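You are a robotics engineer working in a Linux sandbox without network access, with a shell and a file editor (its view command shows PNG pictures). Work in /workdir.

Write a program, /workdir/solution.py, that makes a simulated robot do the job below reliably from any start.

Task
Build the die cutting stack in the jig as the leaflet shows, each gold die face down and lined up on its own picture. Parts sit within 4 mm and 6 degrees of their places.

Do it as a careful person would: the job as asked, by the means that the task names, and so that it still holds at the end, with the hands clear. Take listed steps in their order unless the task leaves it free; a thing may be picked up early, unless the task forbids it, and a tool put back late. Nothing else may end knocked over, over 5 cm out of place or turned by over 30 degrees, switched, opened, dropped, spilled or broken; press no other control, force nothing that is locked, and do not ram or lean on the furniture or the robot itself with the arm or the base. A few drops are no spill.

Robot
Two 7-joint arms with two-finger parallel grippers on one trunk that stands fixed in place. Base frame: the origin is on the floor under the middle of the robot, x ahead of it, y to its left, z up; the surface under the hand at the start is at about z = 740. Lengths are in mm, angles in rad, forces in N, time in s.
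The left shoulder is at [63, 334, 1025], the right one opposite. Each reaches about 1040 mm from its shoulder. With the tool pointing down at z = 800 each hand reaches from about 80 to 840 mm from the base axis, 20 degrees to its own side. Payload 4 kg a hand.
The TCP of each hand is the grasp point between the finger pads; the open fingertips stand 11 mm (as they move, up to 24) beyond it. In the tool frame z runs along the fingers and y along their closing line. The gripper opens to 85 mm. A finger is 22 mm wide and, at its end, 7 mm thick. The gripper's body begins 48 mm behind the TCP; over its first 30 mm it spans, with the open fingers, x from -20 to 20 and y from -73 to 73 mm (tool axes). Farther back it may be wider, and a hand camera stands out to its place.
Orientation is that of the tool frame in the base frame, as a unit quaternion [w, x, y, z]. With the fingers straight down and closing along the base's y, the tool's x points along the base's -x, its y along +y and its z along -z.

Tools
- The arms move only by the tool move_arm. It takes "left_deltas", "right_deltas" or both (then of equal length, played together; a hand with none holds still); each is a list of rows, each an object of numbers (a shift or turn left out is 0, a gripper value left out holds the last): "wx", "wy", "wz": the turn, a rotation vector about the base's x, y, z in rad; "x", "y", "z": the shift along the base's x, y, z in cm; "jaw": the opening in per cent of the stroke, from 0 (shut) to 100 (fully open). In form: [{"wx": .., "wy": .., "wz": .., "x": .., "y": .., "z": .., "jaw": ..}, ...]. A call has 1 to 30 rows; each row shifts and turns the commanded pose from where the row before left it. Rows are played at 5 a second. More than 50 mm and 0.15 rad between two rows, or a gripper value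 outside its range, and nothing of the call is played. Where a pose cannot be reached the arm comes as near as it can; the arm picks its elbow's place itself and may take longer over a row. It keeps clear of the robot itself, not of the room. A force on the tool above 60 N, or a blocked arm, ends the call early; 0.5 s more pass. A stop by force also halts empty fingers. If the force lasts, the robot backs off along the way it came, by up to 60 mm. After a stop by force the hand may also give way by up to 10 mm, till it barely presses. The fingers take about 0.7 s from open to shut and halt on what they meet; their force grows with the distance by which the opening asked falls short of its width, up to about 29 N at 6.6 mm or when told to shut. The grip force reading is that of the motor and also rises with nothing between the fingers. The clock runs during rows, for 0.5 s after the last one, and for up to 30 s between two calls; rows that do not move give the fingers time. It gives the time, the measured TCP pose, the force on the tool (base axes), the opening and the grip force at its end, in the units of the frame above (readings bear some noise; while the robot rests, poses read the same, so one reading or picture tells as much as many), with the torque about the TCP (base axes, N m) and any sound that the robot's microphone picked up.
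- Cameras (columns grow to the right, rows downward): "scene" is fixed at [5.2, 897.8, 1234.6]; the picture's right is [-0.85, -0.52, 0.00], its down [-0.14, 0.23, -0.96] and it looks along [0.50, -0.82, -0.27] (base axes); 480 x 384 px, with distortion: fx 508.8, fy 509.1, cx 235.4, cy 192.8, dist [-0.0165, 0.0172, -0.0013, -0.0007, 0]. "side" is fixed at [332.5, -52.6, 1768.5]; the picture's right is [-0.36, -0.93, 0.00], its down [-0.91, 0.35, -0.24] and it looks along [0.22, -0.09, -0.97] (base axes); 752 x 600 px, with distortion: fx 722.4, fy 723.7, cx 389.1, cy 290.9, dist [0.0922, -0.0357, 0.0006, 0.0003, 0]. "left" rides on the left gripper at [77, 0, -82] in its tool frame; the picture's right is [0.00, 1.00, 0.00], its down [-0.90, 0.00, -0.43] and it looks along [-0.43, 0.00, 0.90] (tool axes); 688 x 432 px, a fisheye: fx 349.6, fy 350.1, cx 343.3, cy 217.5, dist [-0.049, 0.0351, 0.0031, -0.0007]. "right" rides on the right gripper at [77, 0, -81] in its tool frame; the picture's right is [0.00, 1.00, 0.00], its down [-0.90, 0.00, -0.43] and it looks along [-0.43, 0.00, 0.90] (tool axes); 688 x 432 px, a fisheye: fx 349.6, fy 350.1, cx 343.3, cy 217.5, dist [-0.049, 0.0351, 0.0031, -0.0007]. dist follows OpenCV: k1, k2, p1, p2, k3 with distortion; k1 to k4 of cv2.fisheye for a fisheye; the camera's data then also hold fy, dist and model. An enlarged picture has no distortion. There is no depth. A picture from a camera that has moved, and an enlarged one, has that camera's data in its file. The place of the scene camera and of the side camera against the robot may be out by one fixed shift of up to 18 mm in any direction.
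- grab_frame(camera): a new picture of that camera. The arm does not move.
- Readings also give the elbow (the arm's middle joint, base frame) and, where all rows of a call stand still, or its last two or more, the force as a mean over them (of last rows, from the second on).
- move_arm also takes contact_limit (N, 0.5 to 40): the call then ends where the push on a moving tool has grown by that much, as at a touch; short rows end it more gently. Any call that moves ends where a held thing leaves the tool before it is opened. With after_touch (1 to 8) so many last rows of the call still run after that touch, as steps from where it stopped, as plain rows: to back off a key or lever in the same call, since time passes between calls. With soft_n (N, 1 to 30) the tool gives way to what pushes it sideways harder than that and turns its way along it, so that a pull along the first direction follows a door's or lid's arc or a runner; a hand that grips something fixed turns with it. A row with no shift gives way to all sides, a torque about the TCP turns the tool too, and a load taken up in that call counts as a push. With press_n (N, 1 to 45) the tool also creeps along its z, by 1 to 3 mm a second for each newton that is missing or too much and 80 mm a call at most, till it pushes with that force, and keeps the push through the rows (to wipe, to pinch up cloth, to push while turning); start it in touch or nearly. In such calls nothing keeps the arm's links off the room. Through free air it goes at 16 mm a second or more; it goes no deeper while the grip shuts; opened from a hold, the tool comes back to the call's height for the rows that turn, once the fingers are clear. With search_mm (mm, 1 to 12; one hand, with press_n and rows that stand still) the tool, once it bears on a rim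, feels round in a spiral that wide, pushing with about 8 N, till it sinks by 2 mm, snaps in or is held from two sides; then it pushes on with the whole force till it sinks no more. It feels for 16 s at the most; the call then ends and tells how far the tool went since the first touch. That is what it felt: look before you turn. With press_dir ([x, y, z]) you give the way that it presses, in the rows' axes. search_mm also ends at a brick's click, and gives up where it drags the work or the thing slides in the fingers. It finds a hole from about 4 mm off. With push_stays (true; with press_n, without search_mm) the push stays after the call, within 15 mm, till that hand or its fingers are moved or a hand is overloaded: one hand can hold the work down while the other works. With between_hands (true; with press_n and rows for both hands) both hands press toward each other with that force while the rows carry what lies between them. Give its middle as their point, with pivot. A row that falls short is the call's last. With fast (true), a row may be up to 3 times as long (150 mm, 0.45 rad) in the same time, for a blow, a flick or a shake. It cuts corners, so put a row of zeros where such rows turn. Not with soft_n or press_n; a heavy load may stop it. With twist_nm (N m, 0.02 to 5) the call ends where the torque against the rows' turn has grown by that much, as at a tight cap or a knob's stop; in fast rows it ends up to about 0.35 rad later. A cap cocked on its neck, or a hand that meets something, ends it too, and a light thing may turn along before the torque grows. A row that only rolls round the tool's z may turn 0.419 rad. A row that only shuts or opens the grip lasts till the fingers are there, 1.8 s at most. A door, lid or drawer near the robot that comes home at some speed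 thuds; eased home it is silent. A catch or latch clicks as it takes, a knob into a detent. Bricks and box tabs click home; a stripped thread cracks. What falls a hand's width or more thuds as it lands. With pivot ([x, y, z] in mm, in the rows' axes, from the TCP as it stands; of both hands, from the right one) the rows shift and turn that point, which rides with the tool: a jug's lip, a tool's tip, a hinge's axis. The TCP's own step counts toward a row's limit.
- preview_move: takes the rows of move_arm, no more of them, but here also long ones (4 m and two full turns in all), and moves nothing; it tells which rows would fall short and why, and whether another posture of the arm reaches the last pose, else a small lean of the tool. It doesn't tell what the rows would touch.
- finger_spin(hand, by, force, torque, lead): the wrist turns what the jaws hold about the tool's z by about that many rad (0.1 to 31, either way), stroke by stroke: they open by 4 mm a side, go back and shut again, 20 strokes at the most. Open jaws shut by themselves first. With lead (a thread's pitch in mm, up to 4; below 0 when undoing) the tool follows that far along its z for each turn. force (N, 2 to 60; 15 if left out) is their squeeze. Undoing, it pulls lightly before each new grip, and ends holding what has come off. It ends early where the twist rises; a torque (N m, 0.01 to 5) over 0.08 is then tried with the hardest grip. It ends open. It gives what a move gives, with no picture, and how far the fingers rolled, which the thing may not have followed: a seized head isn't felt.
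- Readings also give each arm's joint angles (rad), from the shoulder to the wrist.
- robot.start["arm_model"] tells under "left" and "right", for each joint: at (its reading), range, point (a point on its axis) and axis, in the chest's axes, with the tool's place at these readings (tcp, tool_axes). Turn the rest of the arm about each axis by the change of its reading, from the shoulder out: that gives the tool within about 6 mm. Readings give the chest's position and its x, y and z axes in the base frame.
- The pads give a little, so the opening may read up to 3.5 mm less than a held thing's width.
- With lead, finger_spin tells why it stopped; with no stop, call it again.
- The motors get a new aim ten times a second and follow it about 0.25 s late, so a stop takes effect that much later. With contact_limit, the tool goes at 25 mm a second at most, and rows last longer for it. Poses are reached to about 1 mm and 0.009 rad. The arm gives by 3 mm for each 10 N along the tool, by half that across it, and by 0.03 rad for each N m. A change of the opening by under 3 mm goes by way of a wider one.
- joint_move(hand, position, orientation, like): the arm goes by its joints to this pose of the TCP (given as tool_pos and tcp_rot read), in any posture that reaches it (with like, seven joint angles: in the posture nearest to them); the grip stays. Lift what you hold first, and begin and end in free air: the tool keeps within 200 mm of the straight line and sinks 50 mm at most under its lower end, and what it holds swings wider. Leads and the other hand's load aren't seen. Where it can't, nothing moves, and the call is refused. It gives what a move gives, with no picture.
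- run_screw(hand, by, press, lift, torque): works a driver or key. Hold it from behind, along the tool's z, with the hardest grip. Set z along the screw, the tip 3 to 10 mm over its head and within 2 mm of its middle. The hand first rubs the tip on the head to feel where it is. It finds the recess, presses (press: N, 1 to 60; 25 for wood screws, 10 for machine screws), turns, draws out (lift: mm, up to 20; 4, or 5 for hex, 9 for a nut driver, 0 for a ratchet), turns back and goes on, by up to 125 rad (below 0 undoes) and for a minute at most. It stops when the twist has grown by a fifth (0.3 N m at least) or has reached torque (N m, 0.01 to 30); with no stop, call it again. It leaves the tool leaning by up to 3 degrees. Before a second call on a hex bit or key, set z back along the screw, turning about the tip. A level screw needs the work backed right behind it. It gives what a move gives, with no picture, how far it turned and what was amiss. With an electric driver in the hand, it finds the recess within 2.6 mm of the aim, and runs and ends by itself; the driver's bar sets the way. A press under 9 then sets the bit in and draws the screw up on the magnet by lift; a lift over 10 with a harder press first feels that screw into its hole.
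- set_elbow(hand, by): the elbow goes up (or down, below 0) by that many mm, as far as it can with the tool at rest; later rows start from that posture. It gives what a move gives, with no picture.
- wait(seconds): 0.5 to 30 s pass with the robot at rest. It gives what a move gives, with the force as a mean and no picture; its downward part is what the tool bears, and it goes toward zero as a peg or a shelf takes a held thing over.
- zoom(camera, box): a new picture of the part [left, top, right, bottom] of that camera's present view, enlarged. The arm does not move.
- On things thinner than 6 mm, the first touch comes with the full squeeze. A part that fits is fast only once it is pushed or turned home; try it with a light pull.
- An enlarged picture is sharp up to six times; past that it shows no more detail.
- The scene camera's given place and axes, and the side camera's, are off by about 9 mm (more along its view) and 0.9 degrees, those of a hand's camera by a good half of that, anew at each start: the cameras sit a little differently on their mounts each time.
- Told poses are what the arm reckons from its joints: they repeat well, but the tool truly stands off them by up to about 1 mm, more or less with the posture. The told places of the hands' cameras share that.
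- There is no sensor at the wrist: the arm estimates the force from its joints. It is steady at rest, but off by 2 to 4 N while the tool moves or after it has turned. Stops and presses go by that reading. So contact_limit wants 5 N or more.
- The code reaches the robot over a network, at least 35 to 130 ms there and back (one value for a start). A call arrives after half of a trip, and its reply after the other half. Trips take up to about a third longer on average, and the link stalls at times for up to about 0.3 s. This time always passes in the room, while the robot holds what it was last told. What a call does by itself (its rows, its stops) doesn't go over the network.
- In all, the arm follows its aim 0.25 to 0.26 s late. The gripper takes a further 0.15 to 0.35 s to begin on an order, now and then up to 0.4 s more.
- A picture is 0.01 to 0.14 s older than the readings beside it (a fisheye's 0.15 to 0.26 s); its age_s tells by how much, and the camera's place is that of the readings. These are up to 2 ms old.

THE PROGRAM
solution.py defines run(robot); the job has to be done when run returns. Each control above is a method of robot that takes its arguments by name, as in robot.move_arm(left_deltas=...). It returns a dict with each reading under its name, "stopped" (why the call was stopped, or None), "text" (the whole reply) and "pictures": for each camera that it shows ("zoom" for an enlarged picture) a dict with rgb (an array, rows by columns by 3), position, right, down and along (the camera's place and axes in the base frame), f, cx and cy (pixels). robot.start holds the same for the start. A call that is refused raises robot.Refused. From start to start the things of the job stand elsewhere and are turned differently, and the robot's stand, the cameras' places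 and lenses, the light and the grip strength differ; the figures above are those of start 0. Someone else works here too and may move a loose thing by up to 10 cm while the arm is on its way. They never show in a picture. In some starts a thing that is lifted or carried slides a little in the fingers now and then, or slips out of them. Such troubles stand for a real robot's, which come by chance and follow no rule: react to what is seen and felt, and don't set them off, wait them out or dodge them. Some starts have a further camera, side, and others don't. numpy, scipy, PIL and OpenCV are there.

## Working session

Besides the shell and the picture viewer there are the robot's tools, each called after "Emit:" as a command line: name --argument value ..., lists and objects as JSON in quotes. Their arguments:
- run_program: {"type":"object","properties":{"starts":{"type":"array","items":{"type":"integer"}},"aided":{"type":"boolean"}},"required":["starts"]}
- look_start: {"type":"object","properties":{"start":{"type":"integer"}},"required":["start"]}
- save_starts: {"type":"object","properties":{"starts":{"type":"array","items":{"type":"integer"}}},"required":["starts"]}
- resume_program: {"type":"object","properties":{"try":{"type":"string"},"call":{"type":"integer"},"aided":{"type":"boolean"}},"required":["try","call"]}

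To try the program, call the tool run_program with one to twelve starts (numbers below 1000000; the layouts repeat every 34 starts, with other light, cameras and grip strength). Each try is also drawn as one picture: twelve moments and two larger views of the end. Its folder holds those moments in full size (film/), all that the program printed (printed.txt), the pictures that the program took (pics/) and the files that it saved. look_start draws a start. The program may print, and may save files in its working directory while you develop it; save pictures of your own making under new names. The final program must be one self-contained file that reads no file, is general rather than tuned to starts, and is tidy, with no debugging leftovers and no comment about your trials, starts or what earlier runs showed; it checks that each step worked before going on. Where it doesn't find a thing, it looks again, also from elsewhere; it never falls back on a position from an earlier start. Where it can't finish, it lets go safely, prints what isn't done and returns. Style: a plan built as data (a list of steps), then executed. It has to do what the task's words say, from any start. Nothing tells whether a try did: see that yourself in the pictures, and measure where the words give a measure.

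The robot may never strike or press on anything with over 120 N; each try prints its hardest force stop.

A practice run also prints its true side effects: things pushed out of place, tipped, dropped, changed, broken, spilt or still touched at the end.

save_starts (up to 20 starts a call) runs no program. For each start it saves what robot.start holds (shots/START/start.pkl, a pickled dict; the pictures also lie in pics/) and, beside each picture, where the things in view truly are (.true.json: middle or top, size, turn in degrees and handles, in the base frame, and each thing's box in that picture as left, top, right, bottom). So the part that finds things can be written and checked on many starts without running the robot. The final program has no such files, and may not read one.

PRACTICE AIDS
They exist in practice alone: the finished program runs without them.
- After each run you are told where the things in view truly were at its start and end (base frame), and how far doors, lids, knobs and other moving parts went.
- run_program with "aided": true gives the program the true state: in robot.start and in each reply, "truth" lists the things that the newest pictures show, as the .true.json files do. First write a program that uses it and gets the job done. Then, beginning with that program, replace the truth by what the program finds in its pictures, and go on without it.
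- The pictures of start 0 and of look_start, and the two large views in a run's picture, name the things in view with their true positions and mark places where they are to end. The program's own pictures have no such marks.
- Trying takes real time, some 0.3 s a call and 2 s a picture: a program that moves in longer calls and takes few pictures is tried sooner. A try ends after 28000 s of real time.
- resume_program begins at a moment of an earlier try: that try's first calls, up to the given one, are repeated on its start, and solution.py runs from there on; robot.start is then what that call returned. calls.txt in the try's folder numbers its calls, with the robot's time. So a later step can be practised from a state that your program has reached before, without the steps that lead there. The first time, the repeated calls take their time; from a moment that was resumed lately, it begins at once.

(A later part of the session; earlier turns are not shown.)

```bash
cd /workdir && ls src my && wc -l src/*.py
```

```text
my:
a.png
b.png
base.py
c.png
cal14.pkl
cal2.npy
cal2b.npy
cam.py
dev.py
e1.py
e2.py
e3.py
e4.py
e5.py
e6.py
e7.py
e_cal.py
fithole.py
fitjig.py
fitjig2.py
grips.py
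jigs.pkl
layout.pkl
lib.py
mk.sh
mkdies.py
mont.py
outl.py
outlines.pkl
plan.py
sheet.py
sheet2.py
st.py
state.py
t.py
track.py

src:
00_head.py
10_parts.py
11_dies.py
12_robot.py
20_geometry.py
30_pictures.py
35_search.py
40_jig.py
42_dies.py
44_flat.py
50_hand.py
60_job.py
70_plan.py
   14 src/00_head.py
   22 src/10_parts.py
   64 src/11_dies.py
   12 src/12_robot.py
   74 src/20_geometry.py
  150 src/30_pictures.py
   62 src/35_search.py
   91 src/40_jig.py
   55 src/42_dies.py
   63 src/44_flat.py
  180 src/50_hand.py
  317 src/60_job.py
   27 src/70_plan.py
 1131 total
```

```bash
cd /workdir && cat src/00_head.py src/10_parts.py src/12_robot.py src/20_geometry.py src/30_pictures.py && cut -c1-200 src/11_dies.py | head -40
```

```text
"""Builds the die cutting stack in the jig: plate, topper sheet, nine dies, shim, plate.

The left hand draws each flat part from the rack and hands it to the right hand, which lays it
down like a closing lid. The right hand also sets the dies. Everything is found with the two hand
cameras, which are first calibrated on the jig. Lengths are in mm and angles in degrees; a pose
is a 4 x 4 matrix, in the base frame until the jig is found and in the jig's frame from then on.
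"""
from collections import namedtuple
from itertools import product

import cv2
import numpy as np
from numpy.linalg import inv, norm
from scipy.spatial.transform import Rotation

# ---------------------------------------------------------------- the things

TABLE_Z = 740.0
WORK_CENTRE = (620.0, -80.0)

# The jig's frame: origin in the middle of the pocket's floor, x away from the red arrow, z up.
JIG_BASE, LEDGE_HEIGHT, WALL_HEIGHT, POST_HEIGHT, LEAD_IN = 8.0, 42.0, 12.0, 18.0, 4.0
POST_INNER = np.array([93.4, 56.4])
POCKET = np.array([115.4, 78.4])
POST_OUTER = np.array([123.4, 86.4])
ARROW = np.array([(-122.9, 0.0), (-97.7, 19.7), (-97.7, -19.7)])
SLOT_FLOOR, RACK_LEAN, PEG_TOP = -40.0, 1.5, -14.0

# A flat part's frame: origin in its middle, x along its length, y across, z out of its face.
Flat = namedtuple("Flat", "name length width thickness green")
PLATE = Flat("green plate", 229.0, 155.0, 3.2, True)
SHEET = Flat("topper sheet", 152.0, 152.0, 0.3, False)
SHIM = Flat("milky shim", 229.0, 155.0, 0.8, False)

DIE_THICKNESS = 1.0
PRINT_INSET = 1.0

# ---------------------------------------------------------------- the robot

SHOULDER = (63.0, 334.0, 1025.0)
WRIST_LENGTH = 309.5
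EASY_STRETCH = 710.0
STROKE = 85.0
TIP_SHUT, FINGER_LINK = 24.5, 57.15
CAMERA_PITCH = 25.5
HOME = (420.0, 380.0, 1100.0)
HOME_POSTURE = (0.0, 0.3, 0.0, 1.5, 0.0, 1.3, 1.57)
PAD_WIDTH, PAD_THICKNESS, PAD_ROUNDING = 22.0, 6.6, 3.7


# ---------------------------------------------------------------- geometry

def shift(x=0.0, y=0.0, z=0.0):
    pose = np.eye(4)
    pose[:3, 3] = x, y, z
    return pose


def turn(x=0.0, y=0.0, z=0.0):
    """The pose that turns by a rotation vector given in degrees."""
    pose = np.eye(4)
    pose[:3, :3] = cv2.Rodrigues(np.radians([float(x), float(y), float(z)]))[0]
    return pose


def nudge(six):
    return shift(*six[:3]) @ turn(*six[3:6])


def about(point, rotation):
    return shift(*point) @ rotation @ inv(shift(*point))


def level_pose(x, y, z, yaw):
    return shift(x, y, z) @ turn(z=yaw)


def rotvec(pose):
    return Rotation.from_matrix(pose[:3, :3]).as_rotvec(degrees=True)


def yaw_of(pose):
    return np.degrees(np.arctan2(pose[1, 0], pose[0, 0]))


def wrap(degrees, period=360.0):
    return (degrees + period / 2) % period - period / 2


def apart(a, b):
    """Distance in mm and angle in degrees between two poses."""
    return norm(a[:3, 3] - b[:3, 3]), norm(rotvec(inv(a) @ b))


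def carry(pose, points):
    return np.asarray(points, float) @ pose[:3, :3].T + pose[:3, 3]


def unit(vectors):
    return vectors / np.maximum(norm(vectors, axis=-1, keepdims=True), 1e-9)


def at_height(points, z=0.0):
    points = np.asarray(points, float)
    return np.concatenate([points, np.full(points.shape[:-1] + (1,), z)], -1)


def segment(a, b, step, margin=0.0):
    """Edge samples along a line: rows of a point and the edge's direction."""
    a, b = np.asarray(a, float), np.asarray(b, float)
    length, way = norm(b - a), unit(b - a)
    along = np.linspace(margin, length - margin, max(2, int((length - 2 * margin) / step) + 1))
    return np.c_[a + along[:, None] * way, np.tile(way, (len(along), 1))]


def polygon_edges(corners, step, margin=0.0):
    return np.vstack([segment(a, b, step, margin)
                      for a, b in zip(corners, np.roll(corners, -1, 0))])


def carry_edges(pose, edges):
    return np.c_[carry(pose, edges[:, :3]), edges[:, 3:] @ pose[:3, :3].T]


# ---------------------------------------------------------------- pictures

def sample(image, pixels):
    """The image at fractional pixel places; zero outside of it."""
    pixels = np.nan_to_num(np.clip(pixels, -1e4, 1e4)).astype(np.float32)
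    flat = pixels.reshape(len(pixels), -1, 2)
    values = cv2.remap(image, flat[..., 0], flat[..., 1], cv2.INTER_LINEAR)
    return values.reshape(pixels.shape[:-1] + image.shape[2:])


class View:
    """An undistorted picture placed in `frame`; `mount` corrects the camera's told pose."""

    def __init__(self, picture, mount=np.eye(4), frame=np.eye(4)):
        self.rgb = np.asarray(picture["rgb"], np.float32)
        self.smooth = cv2.GaussianBlur(self.rgb, (0, 0), 0.8)
        self.focal = picture["f"]
        self.centre = np.array([picture["cx"], picture["cy"]])
        axes = np.array([picture["right"], picture["down"], picture["along"]]).T
        self.told = inv(frame) @ shift(*picture["position"]) @ turn(*rotvec(axes))
        self.pose = self.told @ mount
        self.clear = np.zeros(self.rgb.shape[:2], np.float32)
        self.clear[3:-3, 3:-3] = 1

    def project(self, points):
        local = (np.asarray(points, float) - self.pose[:3, 3]) @ self.pose[:3, :3]
        return local[..., :2] / np.maximum(local[..., 2:], 1.0) * self.focal + self.centre

    def pixels_per_mm(self, points):
        depth = (np.asarray(points, float) - self.pose[:3, 3]) @ self.pose[:3, 2]
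        return self.focal / np.maximum(depth, 1.0)

    def on_level(self, pixels, z):
        rays = at_height((np.asarray(pixels, float) - self.centre) / self.focal, 1.0)
        rays = rays @ self.pose[:3, :3].T
        return self.pose[:3, 3] + rays * (z - self.pose[2, 3]) / rays[..., 2:]

    def project_edges(self, edges):
        """Pixel places of edge samples and the normals of the edges there."""
        pixels = self.project(edges[:, :3])
        way = unit(self.project(edges[:, :3] + 0.1 * edges[:, 3:]) - pixels)
        return pixels, np.c_[-way[:, 1], way[:, 0]]

    def cover(self, solids):
        """The mask of what convex solids, each given by its corners, cover."""
        mask = np.zeros(self.clear.shape, np.uint8)
        for corners in solids:
            if carry(inv(self.pose), corners)[:, 2].max() < 5:
                continue
            pixels = np.clip(self.project(corners), -2e4, 2e4)
            hull = cv2.convexHull(np.round(pixels * 8).astype(np.int32))
            cv2.fillConvexPoly(mask, hull, 1, shift=3)
        return mask.astype(np.float32)

    def hide(self, solids):
        self.clear = self.clear * (1 - self.cover(solids))

    def sees(self, points):
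        return sample(self.clear, self.project(points)) > 0.99


def silhouette(view, edges, solids):
    """Picks the edge samples on the outline of the solids; tells which normals point out."""
    mask = view.cover(solids)
    pixels, normals = view.project_edges(edges)
    ahead = sample(mask, pixels + 1.6 * normals)
    behind = sample(mask, pixels - 1.6 * normals)
    return np.where(abs(behind - ahead) > 0.9, np.sign(behind - ahead), 0)


def colour_change(slope, scale):
    return norm(slope, axis=-1)


def brightening(slope, scale):
    return slope[..., 0] + slope[..., 1]


def stripe(width):
    """A measure that peaks in the middle of a stripe `width` mm wide."""
    def measure(slope, scale):
        half = max(1, round(width * scale / 2))
        both = -(np.roll(slope, half, 1) * np.roll(slope, -half, 1)).sum(-1)
        both[:, :half] = both[:, -half:] = 0
        return np.sqrt(np.maximum(both, 0))
    return measure


def seek_edges(view, edges, reach, strength, floor):
    """Finds the picture's strongest edge within `reach` mm across each sample."""
    pixels, normals = view.project_edges(edges)
    scale = np.median(view.pixels_per_mm(edges[:, :3]))
    span = int(np.clip(reach * scale, 2, 60)) + 2
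    steps = np.arange(-span, span + 1.0)
    line = pixels[:, None] + steps[:, None] * normals[:, None]
    side = np.c_[normals[:, 1], -normals[:, 0]][:, None]
    profile = sum(sample(view.smooth, line + k * side) for k in (-1.5, 0, 1.5)) / 3
    power = strength((profile[:, 2:] - profile[:, :-2]) / 2, scale)
    before, middle, after = power[:, :-2], power[:, 1:-1], power[:, 2:]
    peaks = (middle >= before) & (middle > after) & (middle > floor)
    peaks &= sample(view.clear, line[:, 2:-2]) > 0.99
    nearness = 1 - 0.5 * (steps[2:-2] / span) ** 2
    pick = np.arange(len(edges)), np.argmax(peaks * middle * nearness, 1)
    bend = np.minimum(before[pick] - 2 * middle[pick] + after[pick], -1e-6)
    offset = steps[2:-2][pick[1]] + (before[pick] - after[pick]) / (2 * bend)
    return peaks[pick], pixels + offset[:, None] * normals, normals


Fit = namedtuple("Fit", "values share shares")


def fit_edges(views, models, place, spread, reaches, strength=colour_change, floor=3.0):
    """Fits parameters so that modelled edges fall on the edges in the pictures.

    `models` holds the edge samples for each view and `place(values, k)` gives their pose for
    view k. The values start at zero and are expected to stay within about `spread`. The result
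    tells which share of the visible samples found an edge within the last of the `reaches`.
    """
    spread = np.asarray(spread, float)
    values = np.zeros(len(spread))

    def misses(trial, matches):
        parts = []
        for k, (points, found, normals, scale) in enumerate(matches):
            points = carry(place(trial, k), points)
            parts.append(((views[k].project(points) - found) * normals).sum(1) / scale)
        return parts

    for reach in reaches:
        matches, visible = [], []
        for k, (view, model) in enumerate(zip(views, models)):
            edges = carry_edges(place(values, k), model)
            seen = view.sees(edges[:, :3])
            good, found, normals = seek_edges(view, edges, reach, strength, floor)
            good &= seen
            matches.append((model[good, :3], found[good], normals[good],
                            view.pixels_per_mm(edges[good, :3])))
            visible.append(seen.sum())
        for _ in range(5):
            miss = np.concatenate(misses(values, matches))
            slopes = np.stack([(np.concatenate(misses(values + step, matches)) - miss) / 1e-3
                               for step in 1e-3 * np.eye(len(values))], 1)
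            weighted = slopes.T / ((reach / 4) ** 2 + miss ** 2) / 10
            values = values - np.linalg.solve(weighted @ slopes + np.diag(spread ** -2),
                                              weighted @ miss + values / spread ** 2)
    hits = np.array([(abs(part) < reaches[-1]).sum() for part in misses(values, matches)])
    counts = np.maximum(visible, [len(model) / 3 for model in models])
    return Fit(values, hits.sum() / counts.sum(), hits / counts)

# The dies in the leaflet's order. picture: x, y and turn of the die's picture on the sheet.
# grip: direction and offset of a closing line at which the pads bear on three points or more.
# outline: as the die lies face down, counter-clockwise, in x, y pairs of tenths of a mm.
Die = namedtuple("Die", "picture grip outline")
DIES = {
    "tulip": Die((47.8, -47.4, -75), (7, 1), (
        -2, 217, -23, 212, -47, 197, -76, 204, -96, 198, -115, 177, -124, 143, -125, 114, -122,
        87, -109, 42, -92, 9, -76, -11, -62, -22, -39, -33, -38, -60, -46, -64, -84, -41, -101,
        -35, -120, -33, -132, -36, -142, -43, -147, -55, -149, -68, -144, -91, -134, -110, -99,
        -153, -71, -174, -37, -190, -19, -211, 1, -217, 20, -211, 38, -190, 69, -175, 105, -146,
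        127, -119, 138, -101, 146, -81, 149, -64, 146, -50, 138, -39, 127, -33, 115, -31, 87,
        -38, 47, -63, 38, -60, 38, -32, 61, -21, 79, -5, 95, 18, 107, 44, 121, 99, 121, 144, 111,
        179, 91, 200, 71, 205, 44, 198, 18, 213)),
    "butterfly": Die((47.3, 2.1, -110), (90, 0), (
        196, 144, 180, 157, 161, 165, 142, 168, 121, 167, 76, 150, 52, 133, 25, 108, 0, 119, -23,
        107, -70, 145, -92, 156, -116, 164, -152, 166, -172, 160, -186, 151, -200, 137, -207,
        123, -212, 103, -213, 84, -208, 59, -195, 30, -176, 3, -146, -27, -167, -71, -172, -96,
        -167, -127, -156, -147, -145, -156, -125, -166, -109, -168, -90, -166, -72, -160, -52,
        -148, -19, -116, 2, -120, 19, -115, 51, -146, 82, -162, 118, -167, 135, -162, 151, -152,
        167, -131, 172, -117, 174, -96, 169, -71, 147, -25, 175, 3, 195, 31, 203, 49, 211, 76,
        211, 113)),
    "wild rose": Die((47.6, 48.1, -90), (25, 3), (
        -78, 185, -94, 171, -110, 148, -133, 139, -151, 125, -164, 109, -170, 95, -174, 70, -165,
        31, -172, 9, -173, -8, -170, -28, -163, -44, -140, -69, -108, -83, -93, -104, -67, -123,
        -50, -128, -29, -129, -9, -124, 19, -111, 53, -153, 85, -179, 102, -188, 124, -195, 141,
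        -196, 158, -190, 168, -181, 173, -168, 174, -153, 169, -133, 150, -97, 115, -61, 112,
        -54, 115, -30, 134, -8, 144, 13, 147, 34, 145, 52, 134, 77, 114, 98, 111, 120, 103, 142,
        80, 166, 50, 178, 14, 177, -11, 190, -32, 196, -56, 194)),
    "bow": Die((-0.2, -48.6, -80), (90, 0), (
        185, 173, 163, 183, 144, 180, 23, 112, 11, 108, -19, 109, -148, 179, -170, 180, -190,
        167, -197, 155, -200, 141, -209, 5, -204, -17, -192, -31, -172, -39, -157, -37, -98, -20,
        -93, -21, -90, -25, -143, -125, -143, -150, -130, -171, -117, -179, -100, -183, -85,
        -181, -71, -174, -58, -159, -7, -72, 0, -67, 8, -72, 61, -159, 72, -172, 89, -180, 103,
        -182, 121, -176, 134, -167, 145, -146, 145, -123, 93, -32, 91, -24, 94, -19, 100, -18,
        157, -34, 174, -36, 192, -28, 205, -13, 209, 13, 199, 144, 195, 159)),
    "teacup": Die((0.0, 0.0, -90), (90, 0), (
        -180, 138, -183, 131, -181, 101, -171, 39, -160, 5, -134, -49, -140, -55, -180, -67,
        -204, -81, -209, -89, -210, -98, -206, -109, -198, -117, -162, -130, -108, -140, -60,
        -144, 12, -145, 64, -141, 124, -132, 165, -119, 183, -106, 186, -90, 182, -81, 173, -73,
```

```bash
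cd /workdir && cat src/50_hand.py src/60_job.py src/70_plan.py
```

```text
# ---------------------------------------------------------------- the hands

class Trouble(Exception):
    """A step did not go as planned."""


class Stopped(Trouble):
    """The robot ended a move early."""


def tip_reach(gap):
    """How far the fingertips stand beyond the TCP at this opening."""
    return TIP_SHUT - FINGER_LINK + np.sqrt(FINGER_LINK ** 2 - (gap / 2 - 5.0) ** 2)


def tool_boxes(gap):
    """The hand and wrist as boxes (low corner, high corner) in the tool frame."""
    tip, inner, span = tip_reach(gap), gap / 2, 64 + 9 * gap / STROKE
    boxes = [((-38, -45, -145), (38, 45, -66)), ((-20, -span, -95), (20, span, -48)),
             ((-46, -46, -355), (46, 46, -140)), ((30, -25, -125), (112, 25, -70))]
    for half, outer, back, front in ((11, 8, tip - 38, tip), (8, 16, tip - 38, tip - 6),
                                     (20, 22, tip - 46, tip - 37), (20, 38, tip - 60, tip - 45),
                                     (20, 50, -50, tip - 59)):
        outer = min(inner + outer, span)
        boxes += [((-half, inner, back), (half, outer, front)),
                  ((-half, -outer, back), (half, -inner, front))]
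    return np.array(boxes, float)


def box_corners(low, high):
    return np.array(list(product(*zip(low, high))), float)


def pointing_down(x, y, z, yaw):
    return level_pose(x, y, z, yaw) @ turn(y=180)


class Hand:
    """One arm with its gripper and its camera. Its poses are given in `frame`."""

    def __init__(self, robot, side):
        self.robot, self.side = robot, side
        self.sign = 1 if side == "left" else -1
        self.frame, self.mount = np.eye(4), np.eye(4)
        self.shoulder = np.array(SHOULDER) * [1, self.sign, 1]
        self.home = pointing_down(HOME[0], HOME[1] * self.sign, HOME[2], 90 * self.sign)
        self.note(robot.start)
        self.aim = self.pose
        self.lens = (robot.start["pictures"].get(side)
                     or robot.grab_frame(camera=side)["pictures"][side])
        self.camera = inv(self.pose) @ View(self.lens).pose

    def adopt_frame(self, frame):
        self.frame = self.frame @ frame
        self.pose, self.aim, self.home = (inv(frame) @ p for p in (self.pose, self.aim, self.home))
        self.shoulder = carry(inv(frame), self.shoulder)

    def note(self, reply):
        w, x, y, z = reply[self.side + "_tcp_rot"]
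        spin = Rotation.from_quat([x, y, z, w]).as_rotvec(degrees=True)
        self.pose = inv(self.frame) @ shift(*reply[self.side + "_tool_pos"]) @ turn(*spin)
        self.gap = reply[self.side + "_finger_gap"]
        self.squeeze = reply[self.side + "_gripper_force"]
        self.force = np.array(reply[self.side + "_contact_force"])
        self.joints = np.array(reply[self.side + "_joint angles"])  # DEBUG

    def heading(self, pose):
        """The tool's yaw, counted so that the wrist's stop lies at the ends of the range."""
        return wrap(yaw_of(pose) + 10 * self.sign)

    def rows(self, poses, step, swing):
        """Rows from the present aim through the poses, `step` mm and `swing` degrees at most."""
        path = [self.aim]
        for pose in poses:
            sweep = self.heading(pose) - self.heading(path[-1])
            if abs(sweep) > 150:
                halfway = turn(z=sweep / 2) @ path[-1]
                halfway[:3, 3] = (path[-1][:3, 3] + pose[:3, 3]) / 2
                path.append(halfway)
            path.append(pose)
        rows = []
        for last, pose in zip(self.frame @ path, self.frame @ path[1:]):
            way, spin = pose[:3, 3] - last[:3, 3], rotvec(pose @ inv(last))
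            count = max(1, int(np.ceil(max(norm(way) / step, norm(spin) / swing))))
            numbers = np.r_[way / 10, np.radians(spin)] / count
            rows += [dict(zip(("x", "y", "z", "wx", "wy", "wz"), numbers.tolist()))
                     for _ in range(count)]
        return rows

    def play(self, rows, goal, **options):
        rows = rows + [{"x": 0.0}] * 2
        for first in range(0, len(rows), 30):
            reply = self.robot.move_arm(**{self.side + "_deltas": rows[first:first + 30]},
                                        **options)
            self.note(reply)
            if reply["stopped"]:
                self.aim = self.pose
                raise Stopped(reply["stopped"])
        self.aim = goal
        distance, angle = apart(self.pose, goal)
        if distance > 5 or angle > 3:
            self.aim = self.pose
            raise Trouble(f"the {self.side} hand fell short by {distance:.0f} mm, {angle:.0f} deg")

    def move(self, *poses, step=35.0, swing=7.0, jaw=None, **options):
        """Goes through the poses; the fingers go to the opening `jaw` on the way."""
        rows = self.rows(poses, step, swing)
        if jaw is not None:
            rows[0]["jaw"] = float(np.clip(100 * jaw / STROKE, 0, 100))
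        self.play(rows, poses[-1], **options)

    def settle(self, goal, tolerance=0.5):
        """Takes out what is left between the measured pose and the goal."""
        for _ in range(2):
            distance, angle = apart(self.pose, goal)
            if distance < tolerance and angle < 0.3:
                return
            aim = turn(*0.8 * rotvec(goal @ inv(self.pose))) @ self.aim
            aim[:3, 3] = self.aim[:3, 3] + 0.8 * (goal[:3, 3] - self.pose[:3, 3])
            self.move(aim)

    def set_jaw(self, gap, step=STROKE):
        count = int(np.ceil(abs(gap - self.gap) / step + 1e-6))
        gaps = np.linspace(self.gap, gap, count + 1)[1:]
        self.play([{"jaw": float(np.clip(100 * g / STROKE, 0, 100))} for g in gaps], self.aim)

    def swing_home(self):
        """Rises, then goes home by the joints, into the posture that all moves start from."""
        self.move(shift(z=max(0, self.home[2, 3] - self.aim[2, 3])) @ self.aim)
        pose = self.frame @ self.home
        x, y, z, w = Rotation.from_matrix(pose[:3, :3]).as_quat().tolist()
        self.note(self.robot.joint_move(hand=self.side, position=pose[:3, 3].tolist(),
                                        orientation=[w, x, y, z], like=list(HOME_POSTURE)))
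        self.aim = self.pose

    def stretch(self, pose):
        """How far the wrist is from the shoulder at this pose of the tool."""
        return norm(carry(pose, (0, 0, -WRIST_LENGTH)) - self.shoulder)

    def within_reach(self, pose, pivot):
        """The pose, leant about the pivot towards the shoulder as far as the reach demands."""
        x, y = unit(np.array(pivot[:2]) - self.shoulder[:2])
        for lean in range(60):
            leant = about(pivot, turn(y * lean, -x * lean)) @ pose
            if self.stretch(leant) < EASY_STRETCH:
                break
        return leant

    def viewpoint(self, target, eye, yaw):
        """The tool pose with the camera at target + eye and the target clear of the fingers."""
        slant = np.degrees(np.arctan2(norm(eye[:2]), eye[2])) * unit(np.cross((0, 0, 1.0), eye))
        pose = (shift(*target) @ shift(*eye) @ turn(*slant) @ turn(z=yaw)
                @ turn(y=170 + CAMERA_PITCH) @ shift(*-self.camera[:3, 3]))
        return self.within_reach(pose, target)

    def solids(self, margin=1.0):
        return [carry(self.pose, box_corners(low - margin, high + margin))
                for low, high in tool_boxes(self.gap)]

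    def snap(self, target, radius):
        """An enlarged picture of what lies within `radius` mm of the target."""
        local = carry(inv(self.pose @ self.camera @ self.mount), target)
        local[2] = max(local[2], 20.0)
        ends = (local[:2] + radius * np.array([(-1, -0.1), (1, 0.1)])) / local[2]
        angle = np.arctan(norm(ends, axis=1, keepdims=True))
        bent = angle * (1 + sum(k * angle ** (2 * n + 2) for n, k in enumerate(self.lens["dist"])))
        pixels = unit(ends) * bent * self.lens["f"] + [self.lens["cx"], self.lens["cy"]]
        size = np.array(self.lens["rgb"].shape[1::-1])
        low = np.clip(pixels.min(0), 0, size - 12)
        high = np.clip(pixels.max(0), low + 12, size)
        reply = self.robot.zoom(camera=self.side, box=[int(v) for v in (*low, *high)])
        return View(reply["pictures"]["zoom"], self.mount, self.frame)

    def look(self, target, radius, other=None):
        """Like `snap`, with this hand's fingers and the other hand masked out."""
        view, own = self.snap(target, radius), self.solids()
        view.hide([own[1]] + own[4:] + (other.solids(3.0) if other else []))
        return view


# ---------------------------------------------------------------- the work

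ATTEMPTS = 4
RACK_SIDE, BOARD_SIDE = (-40.0, 280.0, 70.0), (-40.0, -280.0, PEG_TOP)
GRIP_DEPTH = 16.0
LAY_TILT = 40.0
DIE_DEPTH = 5.0
SHEET_CREEP = 8.0


def edge_grip(part, sign, lean, offset=0.0):
    """The tool's pose in a flat part's frame, at its left (+1) or right (-1) long edge."""
    return (shift(offset, sign * (part.width / 2 - GRIP_DEPTH)) @ turn(z=sign * lean)
            @ turn(x=sign * 90) @ shift(z=-TIP_SHUT))


def hinged(part, level, angle, back=0.0):
    """The part as a lid that is open by `angle`, its foot `back` mm from its final place."""
    return (shift(0, part.width / 2 - back, level) @ turn(x=-angle)
            @ shift(0, -part.width / 2, part.thickness / 2))


class Job:
    """What the robot knows about the work, and the actions that the plan is made of."""

    def __init__(self, robot):
        self.left, self.right = Hand(robot, "left"), Hand(robot, "right")
        self.sheet = None
        self.board_view = None
        self.dies_set = []

    def calibrate(self):
        for hand in (self.left, self.right):
            hand.swing_home()
        jig = self.find_jig()
        for hand in (self.right, self.left):
            views = []
            for x, y, z, yaw in ((-175, -100, 345, 30), (-50, -20, 295, 20), (25, -10, 310, 160),
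                                 (0, 140, 300, 90), (0, -80, 290, 90)):
                hand.move(hand.viewpoint(jig[:3, 3], (x, y * hand.sign, z), yaw * hand.sign))
                views.append(hand.look(jig[:3, 3], 185))
            hand.set_jaw(30)
            pad_view = hand.snap(carry(hand.pose, (0, 0, 10)), 35)
            pads = carry_edges(hand.pose, pad_edges(hand.gap))
            jig, hand.mount, shares = fit_jig(views, pad_view, pads, jig, hand.mount)
            DEBUG('cal', hand.side, six(jig), six(hand.mount), shares)
            if np.median(shares) < 0.55 or shares[-1] < 0.6:
                raise Trouble(f"the {hand.side} camera does not show the jig clearly")
            hand.adopt_frame(jig)
            hand.move(hand.home, jaw=STROKE)

    def find_jig(self):
        for across, eye in ((0, (-75, 125, 405)), (-120, (-150, 0, 400)), (150, (-100, -150, 420))):
            target = (WORK_CENTRE[0], WORK_CENTRE[1] + across, TABLE_Z + 40)
            self.right.move(self.right.viewpoint(target, eye, -60), jaw=STROKE)
            jig = spot_jig(self.right.look(target, 400))
            if jig is not None:
                return jig
        raise Trouble("the jig was not found")

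    def both_look(self, target, radius):
        return [self.left.look(target, radius, self.right),
                self.right.look(target, radius, self.left)]

    # Flat parts

    def lay(self, part, level):
        in_left = self.draw_from_rack(part)
        in_right = self.hand_over(part, in_left)
        self.close_like_lid(part, level, in_right)
        self.check_flat(part, level)

    def find_in_rack(self, part):
        for left_eye, right_eye in (((0, 20, 380), (-20, -440, 350)),
                                    ((-60, -50, 400), (-120, -400, 380)),
                                    ((30, 110, 400), (40, -420, 300))):
            self.right.move(self.right.viewpoint(RACK_SIDE, right_eye, 180), jaw=STROKE)
            self.left.move(self.left.viewpoint(RACK_SIDE, left_eye, 180), jaw=STROKE)
            pose = find_standing(self.both_look(RACK_SIDE, 290), part, RACK_SIDE, 230)
            if pose is not None:
                return pose
        raise Trouble(f"no {part.name} was found in the rack")

    def rack_grip(self, part, pose, lift):
        for lean, offset in ((10, 0), (20, 0), (30, 0), (30, -25), (35, -50)):
            grip = edge_grip(part, 1, lean, offset)
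            if self.left.stretch(shift(z=lift) @ pose @ grip) < EASY_STRETCH:
                break
        return grip

    def draw_from_rack(self, part):
        """The left hand takes the part by its top edge; gives the part's pose in that hand."""
        hand, lift = self.left, PLATE.width + 20
        for _ in range(ATTEMPTS):
            pose = self.find_in_rack(part)
            grip = self.rack_grip(part, pose, lift)
            try:
                hand.move(shift(z=90) @ pose @ grip, shift(z=40) @ pose @ grip, jaw=30)
                pose = self.check_standing(part, pose)
                hand.move(shift(z=25) @ pose @ grip, pose @ grip, step=5, contact_limit=8)
                pose = self.check_standing(part, pose)
                hand.set_jaw(0)
                DEBUG('gripped', hand.gap, hand.force, six(inv(hand.pose) @ pose @ grip))
                if abs(hand.gap - part.thickness) > 1.2:
                    raise Trouble(f"the fingers did not close on the {part.name}")
                held = inv(hand.pose) @ pose
                hand.move(pose @ shift(y=45) @ inv(pose) @ hand.aim, step=8)
                hand.move(shift(z=lift - 45) @ hand.aim)
                return held
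            except Trouble as trouble:
                DEBUG('retry', trouble)
                hand.set_jaw(30)
                hand.move(shift(z=90) @ hand.aim)
        raise Trouble(f"the {part.name} could not be drawn from the rack")

    def check_standing(self, part, pose):
        rim = carry(pose, (0, part.width / 2 - 20, 0))
        pose = fit_standing(self.both_look(rim, 160), part, pose)
        if pose is None:
            raise Trouble(f"the {part.name} is no longer where it was")
        return pose

    def measure_held(self, part, holder, watcher, held):
        """The part's pose in the holding hand, as the other hand sees it."""
        pose = holder.pose @ held
        view = watcher.look(pose[:3, 3], part.length / 2 + 55, holder)
        seen = find_shape(view, face_edges(part), pose, 35, 15, (5, 5, 1, 1, 0.5, 5),
                          (4, 3, 2, 1, 0.7) if part is SHEET else (5, 3, 2, 2))
        DEBUG('held', holder.side, six(inv(pose) @ seen.pose), seen.share, holder.gap)
        SHOW(view, face_edges(part), seen.pose)
        if seen.share < 0.5:
            raise Trouble(f"the {part.name} is not seen in the {holder.side} hand")
        return inv(holder.pose) @ seen.pose

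    def hand_over(self, part, in_left):
        """The right hand takes the part by its other long edge; gives its pose in that hand."""
        left, right = self.left, self.right
        left.move(shift(left.home[0, 3] + 130, 40, 220) @ inv(in_left), step=25, swing=5)
        pose = left.pose @ self.measure_held(part, left, right, in_left)
        grip = pose @ edge_grip(part, -1, 15)
        right.move(grip @ shift(z=-60), jaw=40)
        right.move(grip, step=15)
        right.set_jaw(0, 10)
        DEBUG('handover', right.gap, left.force, right.force, left.joints, right.joints)
        held = inv(right.pose) @ pose
        left.set_jaw(40)
        left.move(left.aim @ shift(z=-60), self.left_watch(), jaw=STROKE)
        return held

    def left_watch(self):
        return self.left.viewpoint((0, 0, 40), (-30, 190, 340), 180)

    def close_like_lid(self, part, level, held):
        """Stands the part on its left edge, then lowers its right edge on the lower finger."""
        hand = self.right
        tilt = np.radians(LAY_TILT)
        back = SHEET_CREEP if part is SHEET else max(0, part.thickness * np.sin(tilt) - 0.5)
        standing = hinged(part, level, LAY_TILT, back)
        hand.move(shift(0, -10, 70) @ standing @ inv(held), shift(0, -3, 24) @ standing @ inv(held),
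                  step=20, swing=4)
        held = self.measure_held(part, hand, self.left, held)
        TRUTH(self.left, part.name, hand.pose @ held)
        tool = standing @ inv(held)
        hand.move(shift(0, -3, 24) @ tool, shift(z=1) @ tool, step=4, swing=2)
        hand.settle(shift(z=1) @ tool)
        DEBUG('down', hand.force)

        def tip(gap):
            return carry(tool, (-PAD_WIDTH / 2, gap / 2, tip_reach(gap)))

        def edge(angle):
            return carry(hinged(part, level, angle, back * angle / LAY_TILT),
                         (0, -part.width / 2, -part.thickness / 2))

        under = tip(part.thickness) - edge(LAY_TILT)
        gap = (part.thickness + 4 - under[2]) / np.cos(tilt)
        lowest = level + 7.5 * np.cos(tilt) + 2
        path = [edge(angle) + under for angle in np.arange(LAY_TILT - 10, 0, -1.0)]
        path = [point for point in path if point[2] > lowest][::-3][::-1]
        x, outside = under[0], -POCKET[1] - 0.5
        way_out = [(x, outside + 7.5 * np.sin(tilt), lowest), (x, outside, level + 2),
                   (x, outside - 5, level + 2)]
        hand.set_jaw(gap, 4)
        hand.move(*[shift(*point - tip(gap)) @ tool for point in path], step=10)
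        hand.move(*[shift(*point - tip(gap)) @ tool for point in way_out], step=1.5)
        DEBUG('off', hand.force, gap, path[-1], hand.joints)
        hand.move(shift(0, -25, 10) @ hand.aim, shift(0, -40, 130) @ hand.aim)

    def check_flat(self, part, level):
        self.right.move(self.right.viewpoint((0, 0, 0), (0, -60, 270), 180), jaw=STROKE)
        views = self.both_look((0, 0, level), part.length / 2 + 40)
        pose = shift(z=level + part.thickness / 2)
        if part is SHEET:
            seen = find_shape(views[1], face_edges(part), pose, 45, 20)
        else:
            seen = fit_shape(views, face_edges(part), pose, (3, 3, 3, 3, 3, 3), (6, 4, 3, 2))
        DEBUG('laid', part.name, six(seen.pose), seen.share)
        SHOW(views[1], face_edges(part), seen.pose)
        TRUTH(self.right, part.name, seen.pose)
        self.left.move(self.left.home)

    def centre_sheet(self):
        """Slides the sheet to the middle of the plate with two fingertips."""
        hand, level = self.right, PLATE.thickness + SHEET.thickness
        touch = pointing_down(-30, 0, level + tip_reach(70), 180)
        self.sheet = shift(z=level - SHEET.thickness / 2)
        for _ in range(8):
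            hand.move(hand.viewpoint((0, 0, 0), (10, 0, 210), 180), jaw=70)
            seen = find_shape(hand.look((0, 0, 0), 120), print_edges(), self.sheet, 45, 20)
            DEBUG('sheet', six(seen.pose)[[0, 1, 5]], seen.share)
            if seen.share < 0.6:
                raise Trouble("the sheet's print is not seen on the plate")
            self.sheet = seen.pose
            x, y, yaw = *self.sheet[:2, 3], yaw_of(self.sheet)
            if np.hypot(x, y) < 1.0 and abs(yaw) < 0.6:
                return
            start = level_pose(x, y, 0, yaw) @ touch
            hand.move(shift(z=30) @ start, shift(z=4) @ start)
            free = hand.force[2]
            for depth in np.arange(0.0, 5.0):
                hand.move(shift(z=-depth) @ start)
                if hand.force[2] - free > 3:
                    break
            DEBUG('press', depth, hand.force[2] - free, hand.pose[2, 3] - touch[2, 3])
            hand.move(level_pose(-0.15 * x, -0.15 * y, -depth, -0.6 * yaw) @ touch, step=2, swing=0.5)
            hand.move(shift(z=6) @ hand.aim, shift(z=30) @ hand.aim)
        raise Trouble("the sheet could not be centred")

    # Dies

    def set_die(self, name):
        goal = self.sheet @ picture_pose(name) @ shift(z=DIE_THICKNESS)
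        held = self.pick_die(name, goal)
        self.release_die(name, goal, held)
        self.dies_set.append(name)
        hand = self.right
        view = hand.look(goal[:3, 3], 45)
        seen = find_shape(view, die_edges(name), goal, 15, 30)
        DEBUG('die set', name, six(inv(goal) @ seen.pose)[[0, 1, 5]], seen.share)

    def find_die(self, name):
        near, edges = shift(*BOARD_SIDE) @ shift(z=DIE_THICKNESS), die_edges(name)
        for eye in ((0, 40, 400), (-130, 0, 380), (40, -110, 380)):
            if self.board_view is None:
                self.right.move(self.right.viewpoint(BOARD_SIDE, eye, -120), jaw=STROKE)
                self.board_view = self.right.look(BOARD_SIDE, 280)
            seen = find_shape(self.board_view, edges, near, 260)
            DEBUG('find', name, six(seen.pose)[[0, 1, 5]], seen.share)
            if seen.share > 0.72:
                return seen.pose
            self.board_view = None
        raise Trouble(f"the {name} die was not found")

    def pick_die(self, name, goal):
        """The right hand takes the die by its rim; gives the die's pose in that hand."""
        hand, edges = self.right, die_edges(name)
        middle, width, opening = die_grip(name)
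        grips = [middle @ pointing_down(0, 0, tip_reach(width) - DIE_DEPTH, yaw) for yaw in (0, 180)]

        def confirm(pose, radius):
            seen = find_shape(hand.look(pose[:3, 3], 35 + radius), edges, pose, radius, 20)
            if seen.share < 0.72:
                raise Trouble(f"the {name} die is no longer where it was")
            return seen.pose

        for _ in range(ATTEMPTS):
            pose = self.find_die(name)
            grip = min(grips, key=lambda g: max(abs(hand.heading(p @ g)) for p in (pose, goal)))
            try:
                hand.move(shift(z=55) @ pose @ grip, jaw=opening)
                pose = confirm(pose, 15)
                hand.move(shift(z=25) @ pose @ grip)
                hand.move(pose @ grip, step=5, contact_limit=8)
                pose = confirm(pose, 4)
                hand.set_jaw(width - 3.5, 4)
                if hand.squeeze < 10:
                    hand.set_jaw(hand.gap - 3.5)
                DEBUG('die grip', width, hand.gap, hand.squeeze, hand.heading(hand.pose), hand.joints[6])
                if hand.squeeze < 6:
                    raise Trouble(f"the fingers did not close on the {name} die")
                held = inv(hand.pose) @ pose
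                hand.move(shift(z=15) @ hand.aim, shift(z=65) @ hand.aim, step=15)
                return held
            except Trouble as trouble:
                DEBUG('retry', trouble)
                hand.set_jaw(opening)
                hand.move(shift(z=70) @ hand.aim)
                self.board_view = None
        raise Trouble(f"the {name} die could not be picked up")

    def release_die(self, name, goal, held):
        """Brings the die just above its picture, sees how it sits in the fingers and lets go."""
        hand, edges = self.right, die_edges(name)

        def just_above():
            level = level_pose(*held[:3, 3], yaw_of(held)) @ turn(x=180)
            tool = hand.within_reach(shift(z=15) @ goal @ inv(level), goal[:3, 3])
            corners = [box_corners(*box) for box in tool_boxes(hand.gap + 6)]
            lowest = carry(tool, np.vstack([*corners, carry(held, edges[:, :3])]))[:, 2].min()
            return shift(z=goal[2, 3] + 1.5 - lowest) @ tool

        tool = just_above()
        hand.move(hand.within_reach(shift(z=45) @ tool, tool[:3, 3]), shift(z=18) @ tool)
        pose = hand.pose @ held
        view = hand.look(pose[:3, 3], 38)
        seen = find_shape(view, edges, pose, 8, 20, (3, 3, 1, 3, 3, 6))
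        DEBUG('die held', six(inv(pose) @ seen.pose), seen.share, hand.gap, hand.joints[6])
        if seen.share < 0.6:
            raise Trouble(f"the {name} die is not seen in the fingers")
        held = inv(hand.pose) @ seen.pose
        tool = just_above()
        hand.move(tool, step=6)
        hand.settle(tool)
        hand.set_jaw(hand.gap + 6, 3)
        hand.move(shift(z=15) @ hand.aim, hand.within_reach(shift(z=55) @ hand.aim, goal[:3, 3]), step=15)


# ---------------------------------------------------------------- the plan

Step = namedtuple("Step", "words action arguments")
SHIM_LEVEL = PLATE.thickness + SHEET.thickness + DIE_THICKNESS
PLAN = [
    Step("find the jig and calibrate the cameras on it", Job.calibrate, ()),
    Step("lay the bottom plate", Job.lay, (PLATE, 0.0)),
    Step("lay the topper sheet", Job.lay, (SHEET, PLATE.thickness)),
    Step("centre the topper sheet", Job.centre_sheet, ()),
    *[Step(f"set the {name} die on its picture", Job.set_die, (name,)) for name in DIES],
    Step("lay the shim", Job.lay, (SHIM, SHIM_LEVEL)),
    Step("lay the top plate", Job.lay, (PLATE, SHIM_LEVEL + SHIM.thickness)),
]


def run(robot):
    job = Job(robot)
    for number, step in enumerate(PLAN):
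        STEP(job, step)
        try:
            step.action(job, *step.arguments)
        except (Trouble, robot.Refused) as trouble:
            print(f"Stopped, because {trouble}.")
            print("Not done:", "; ".join(step.words for step in PLAN[number:]))
            return
```

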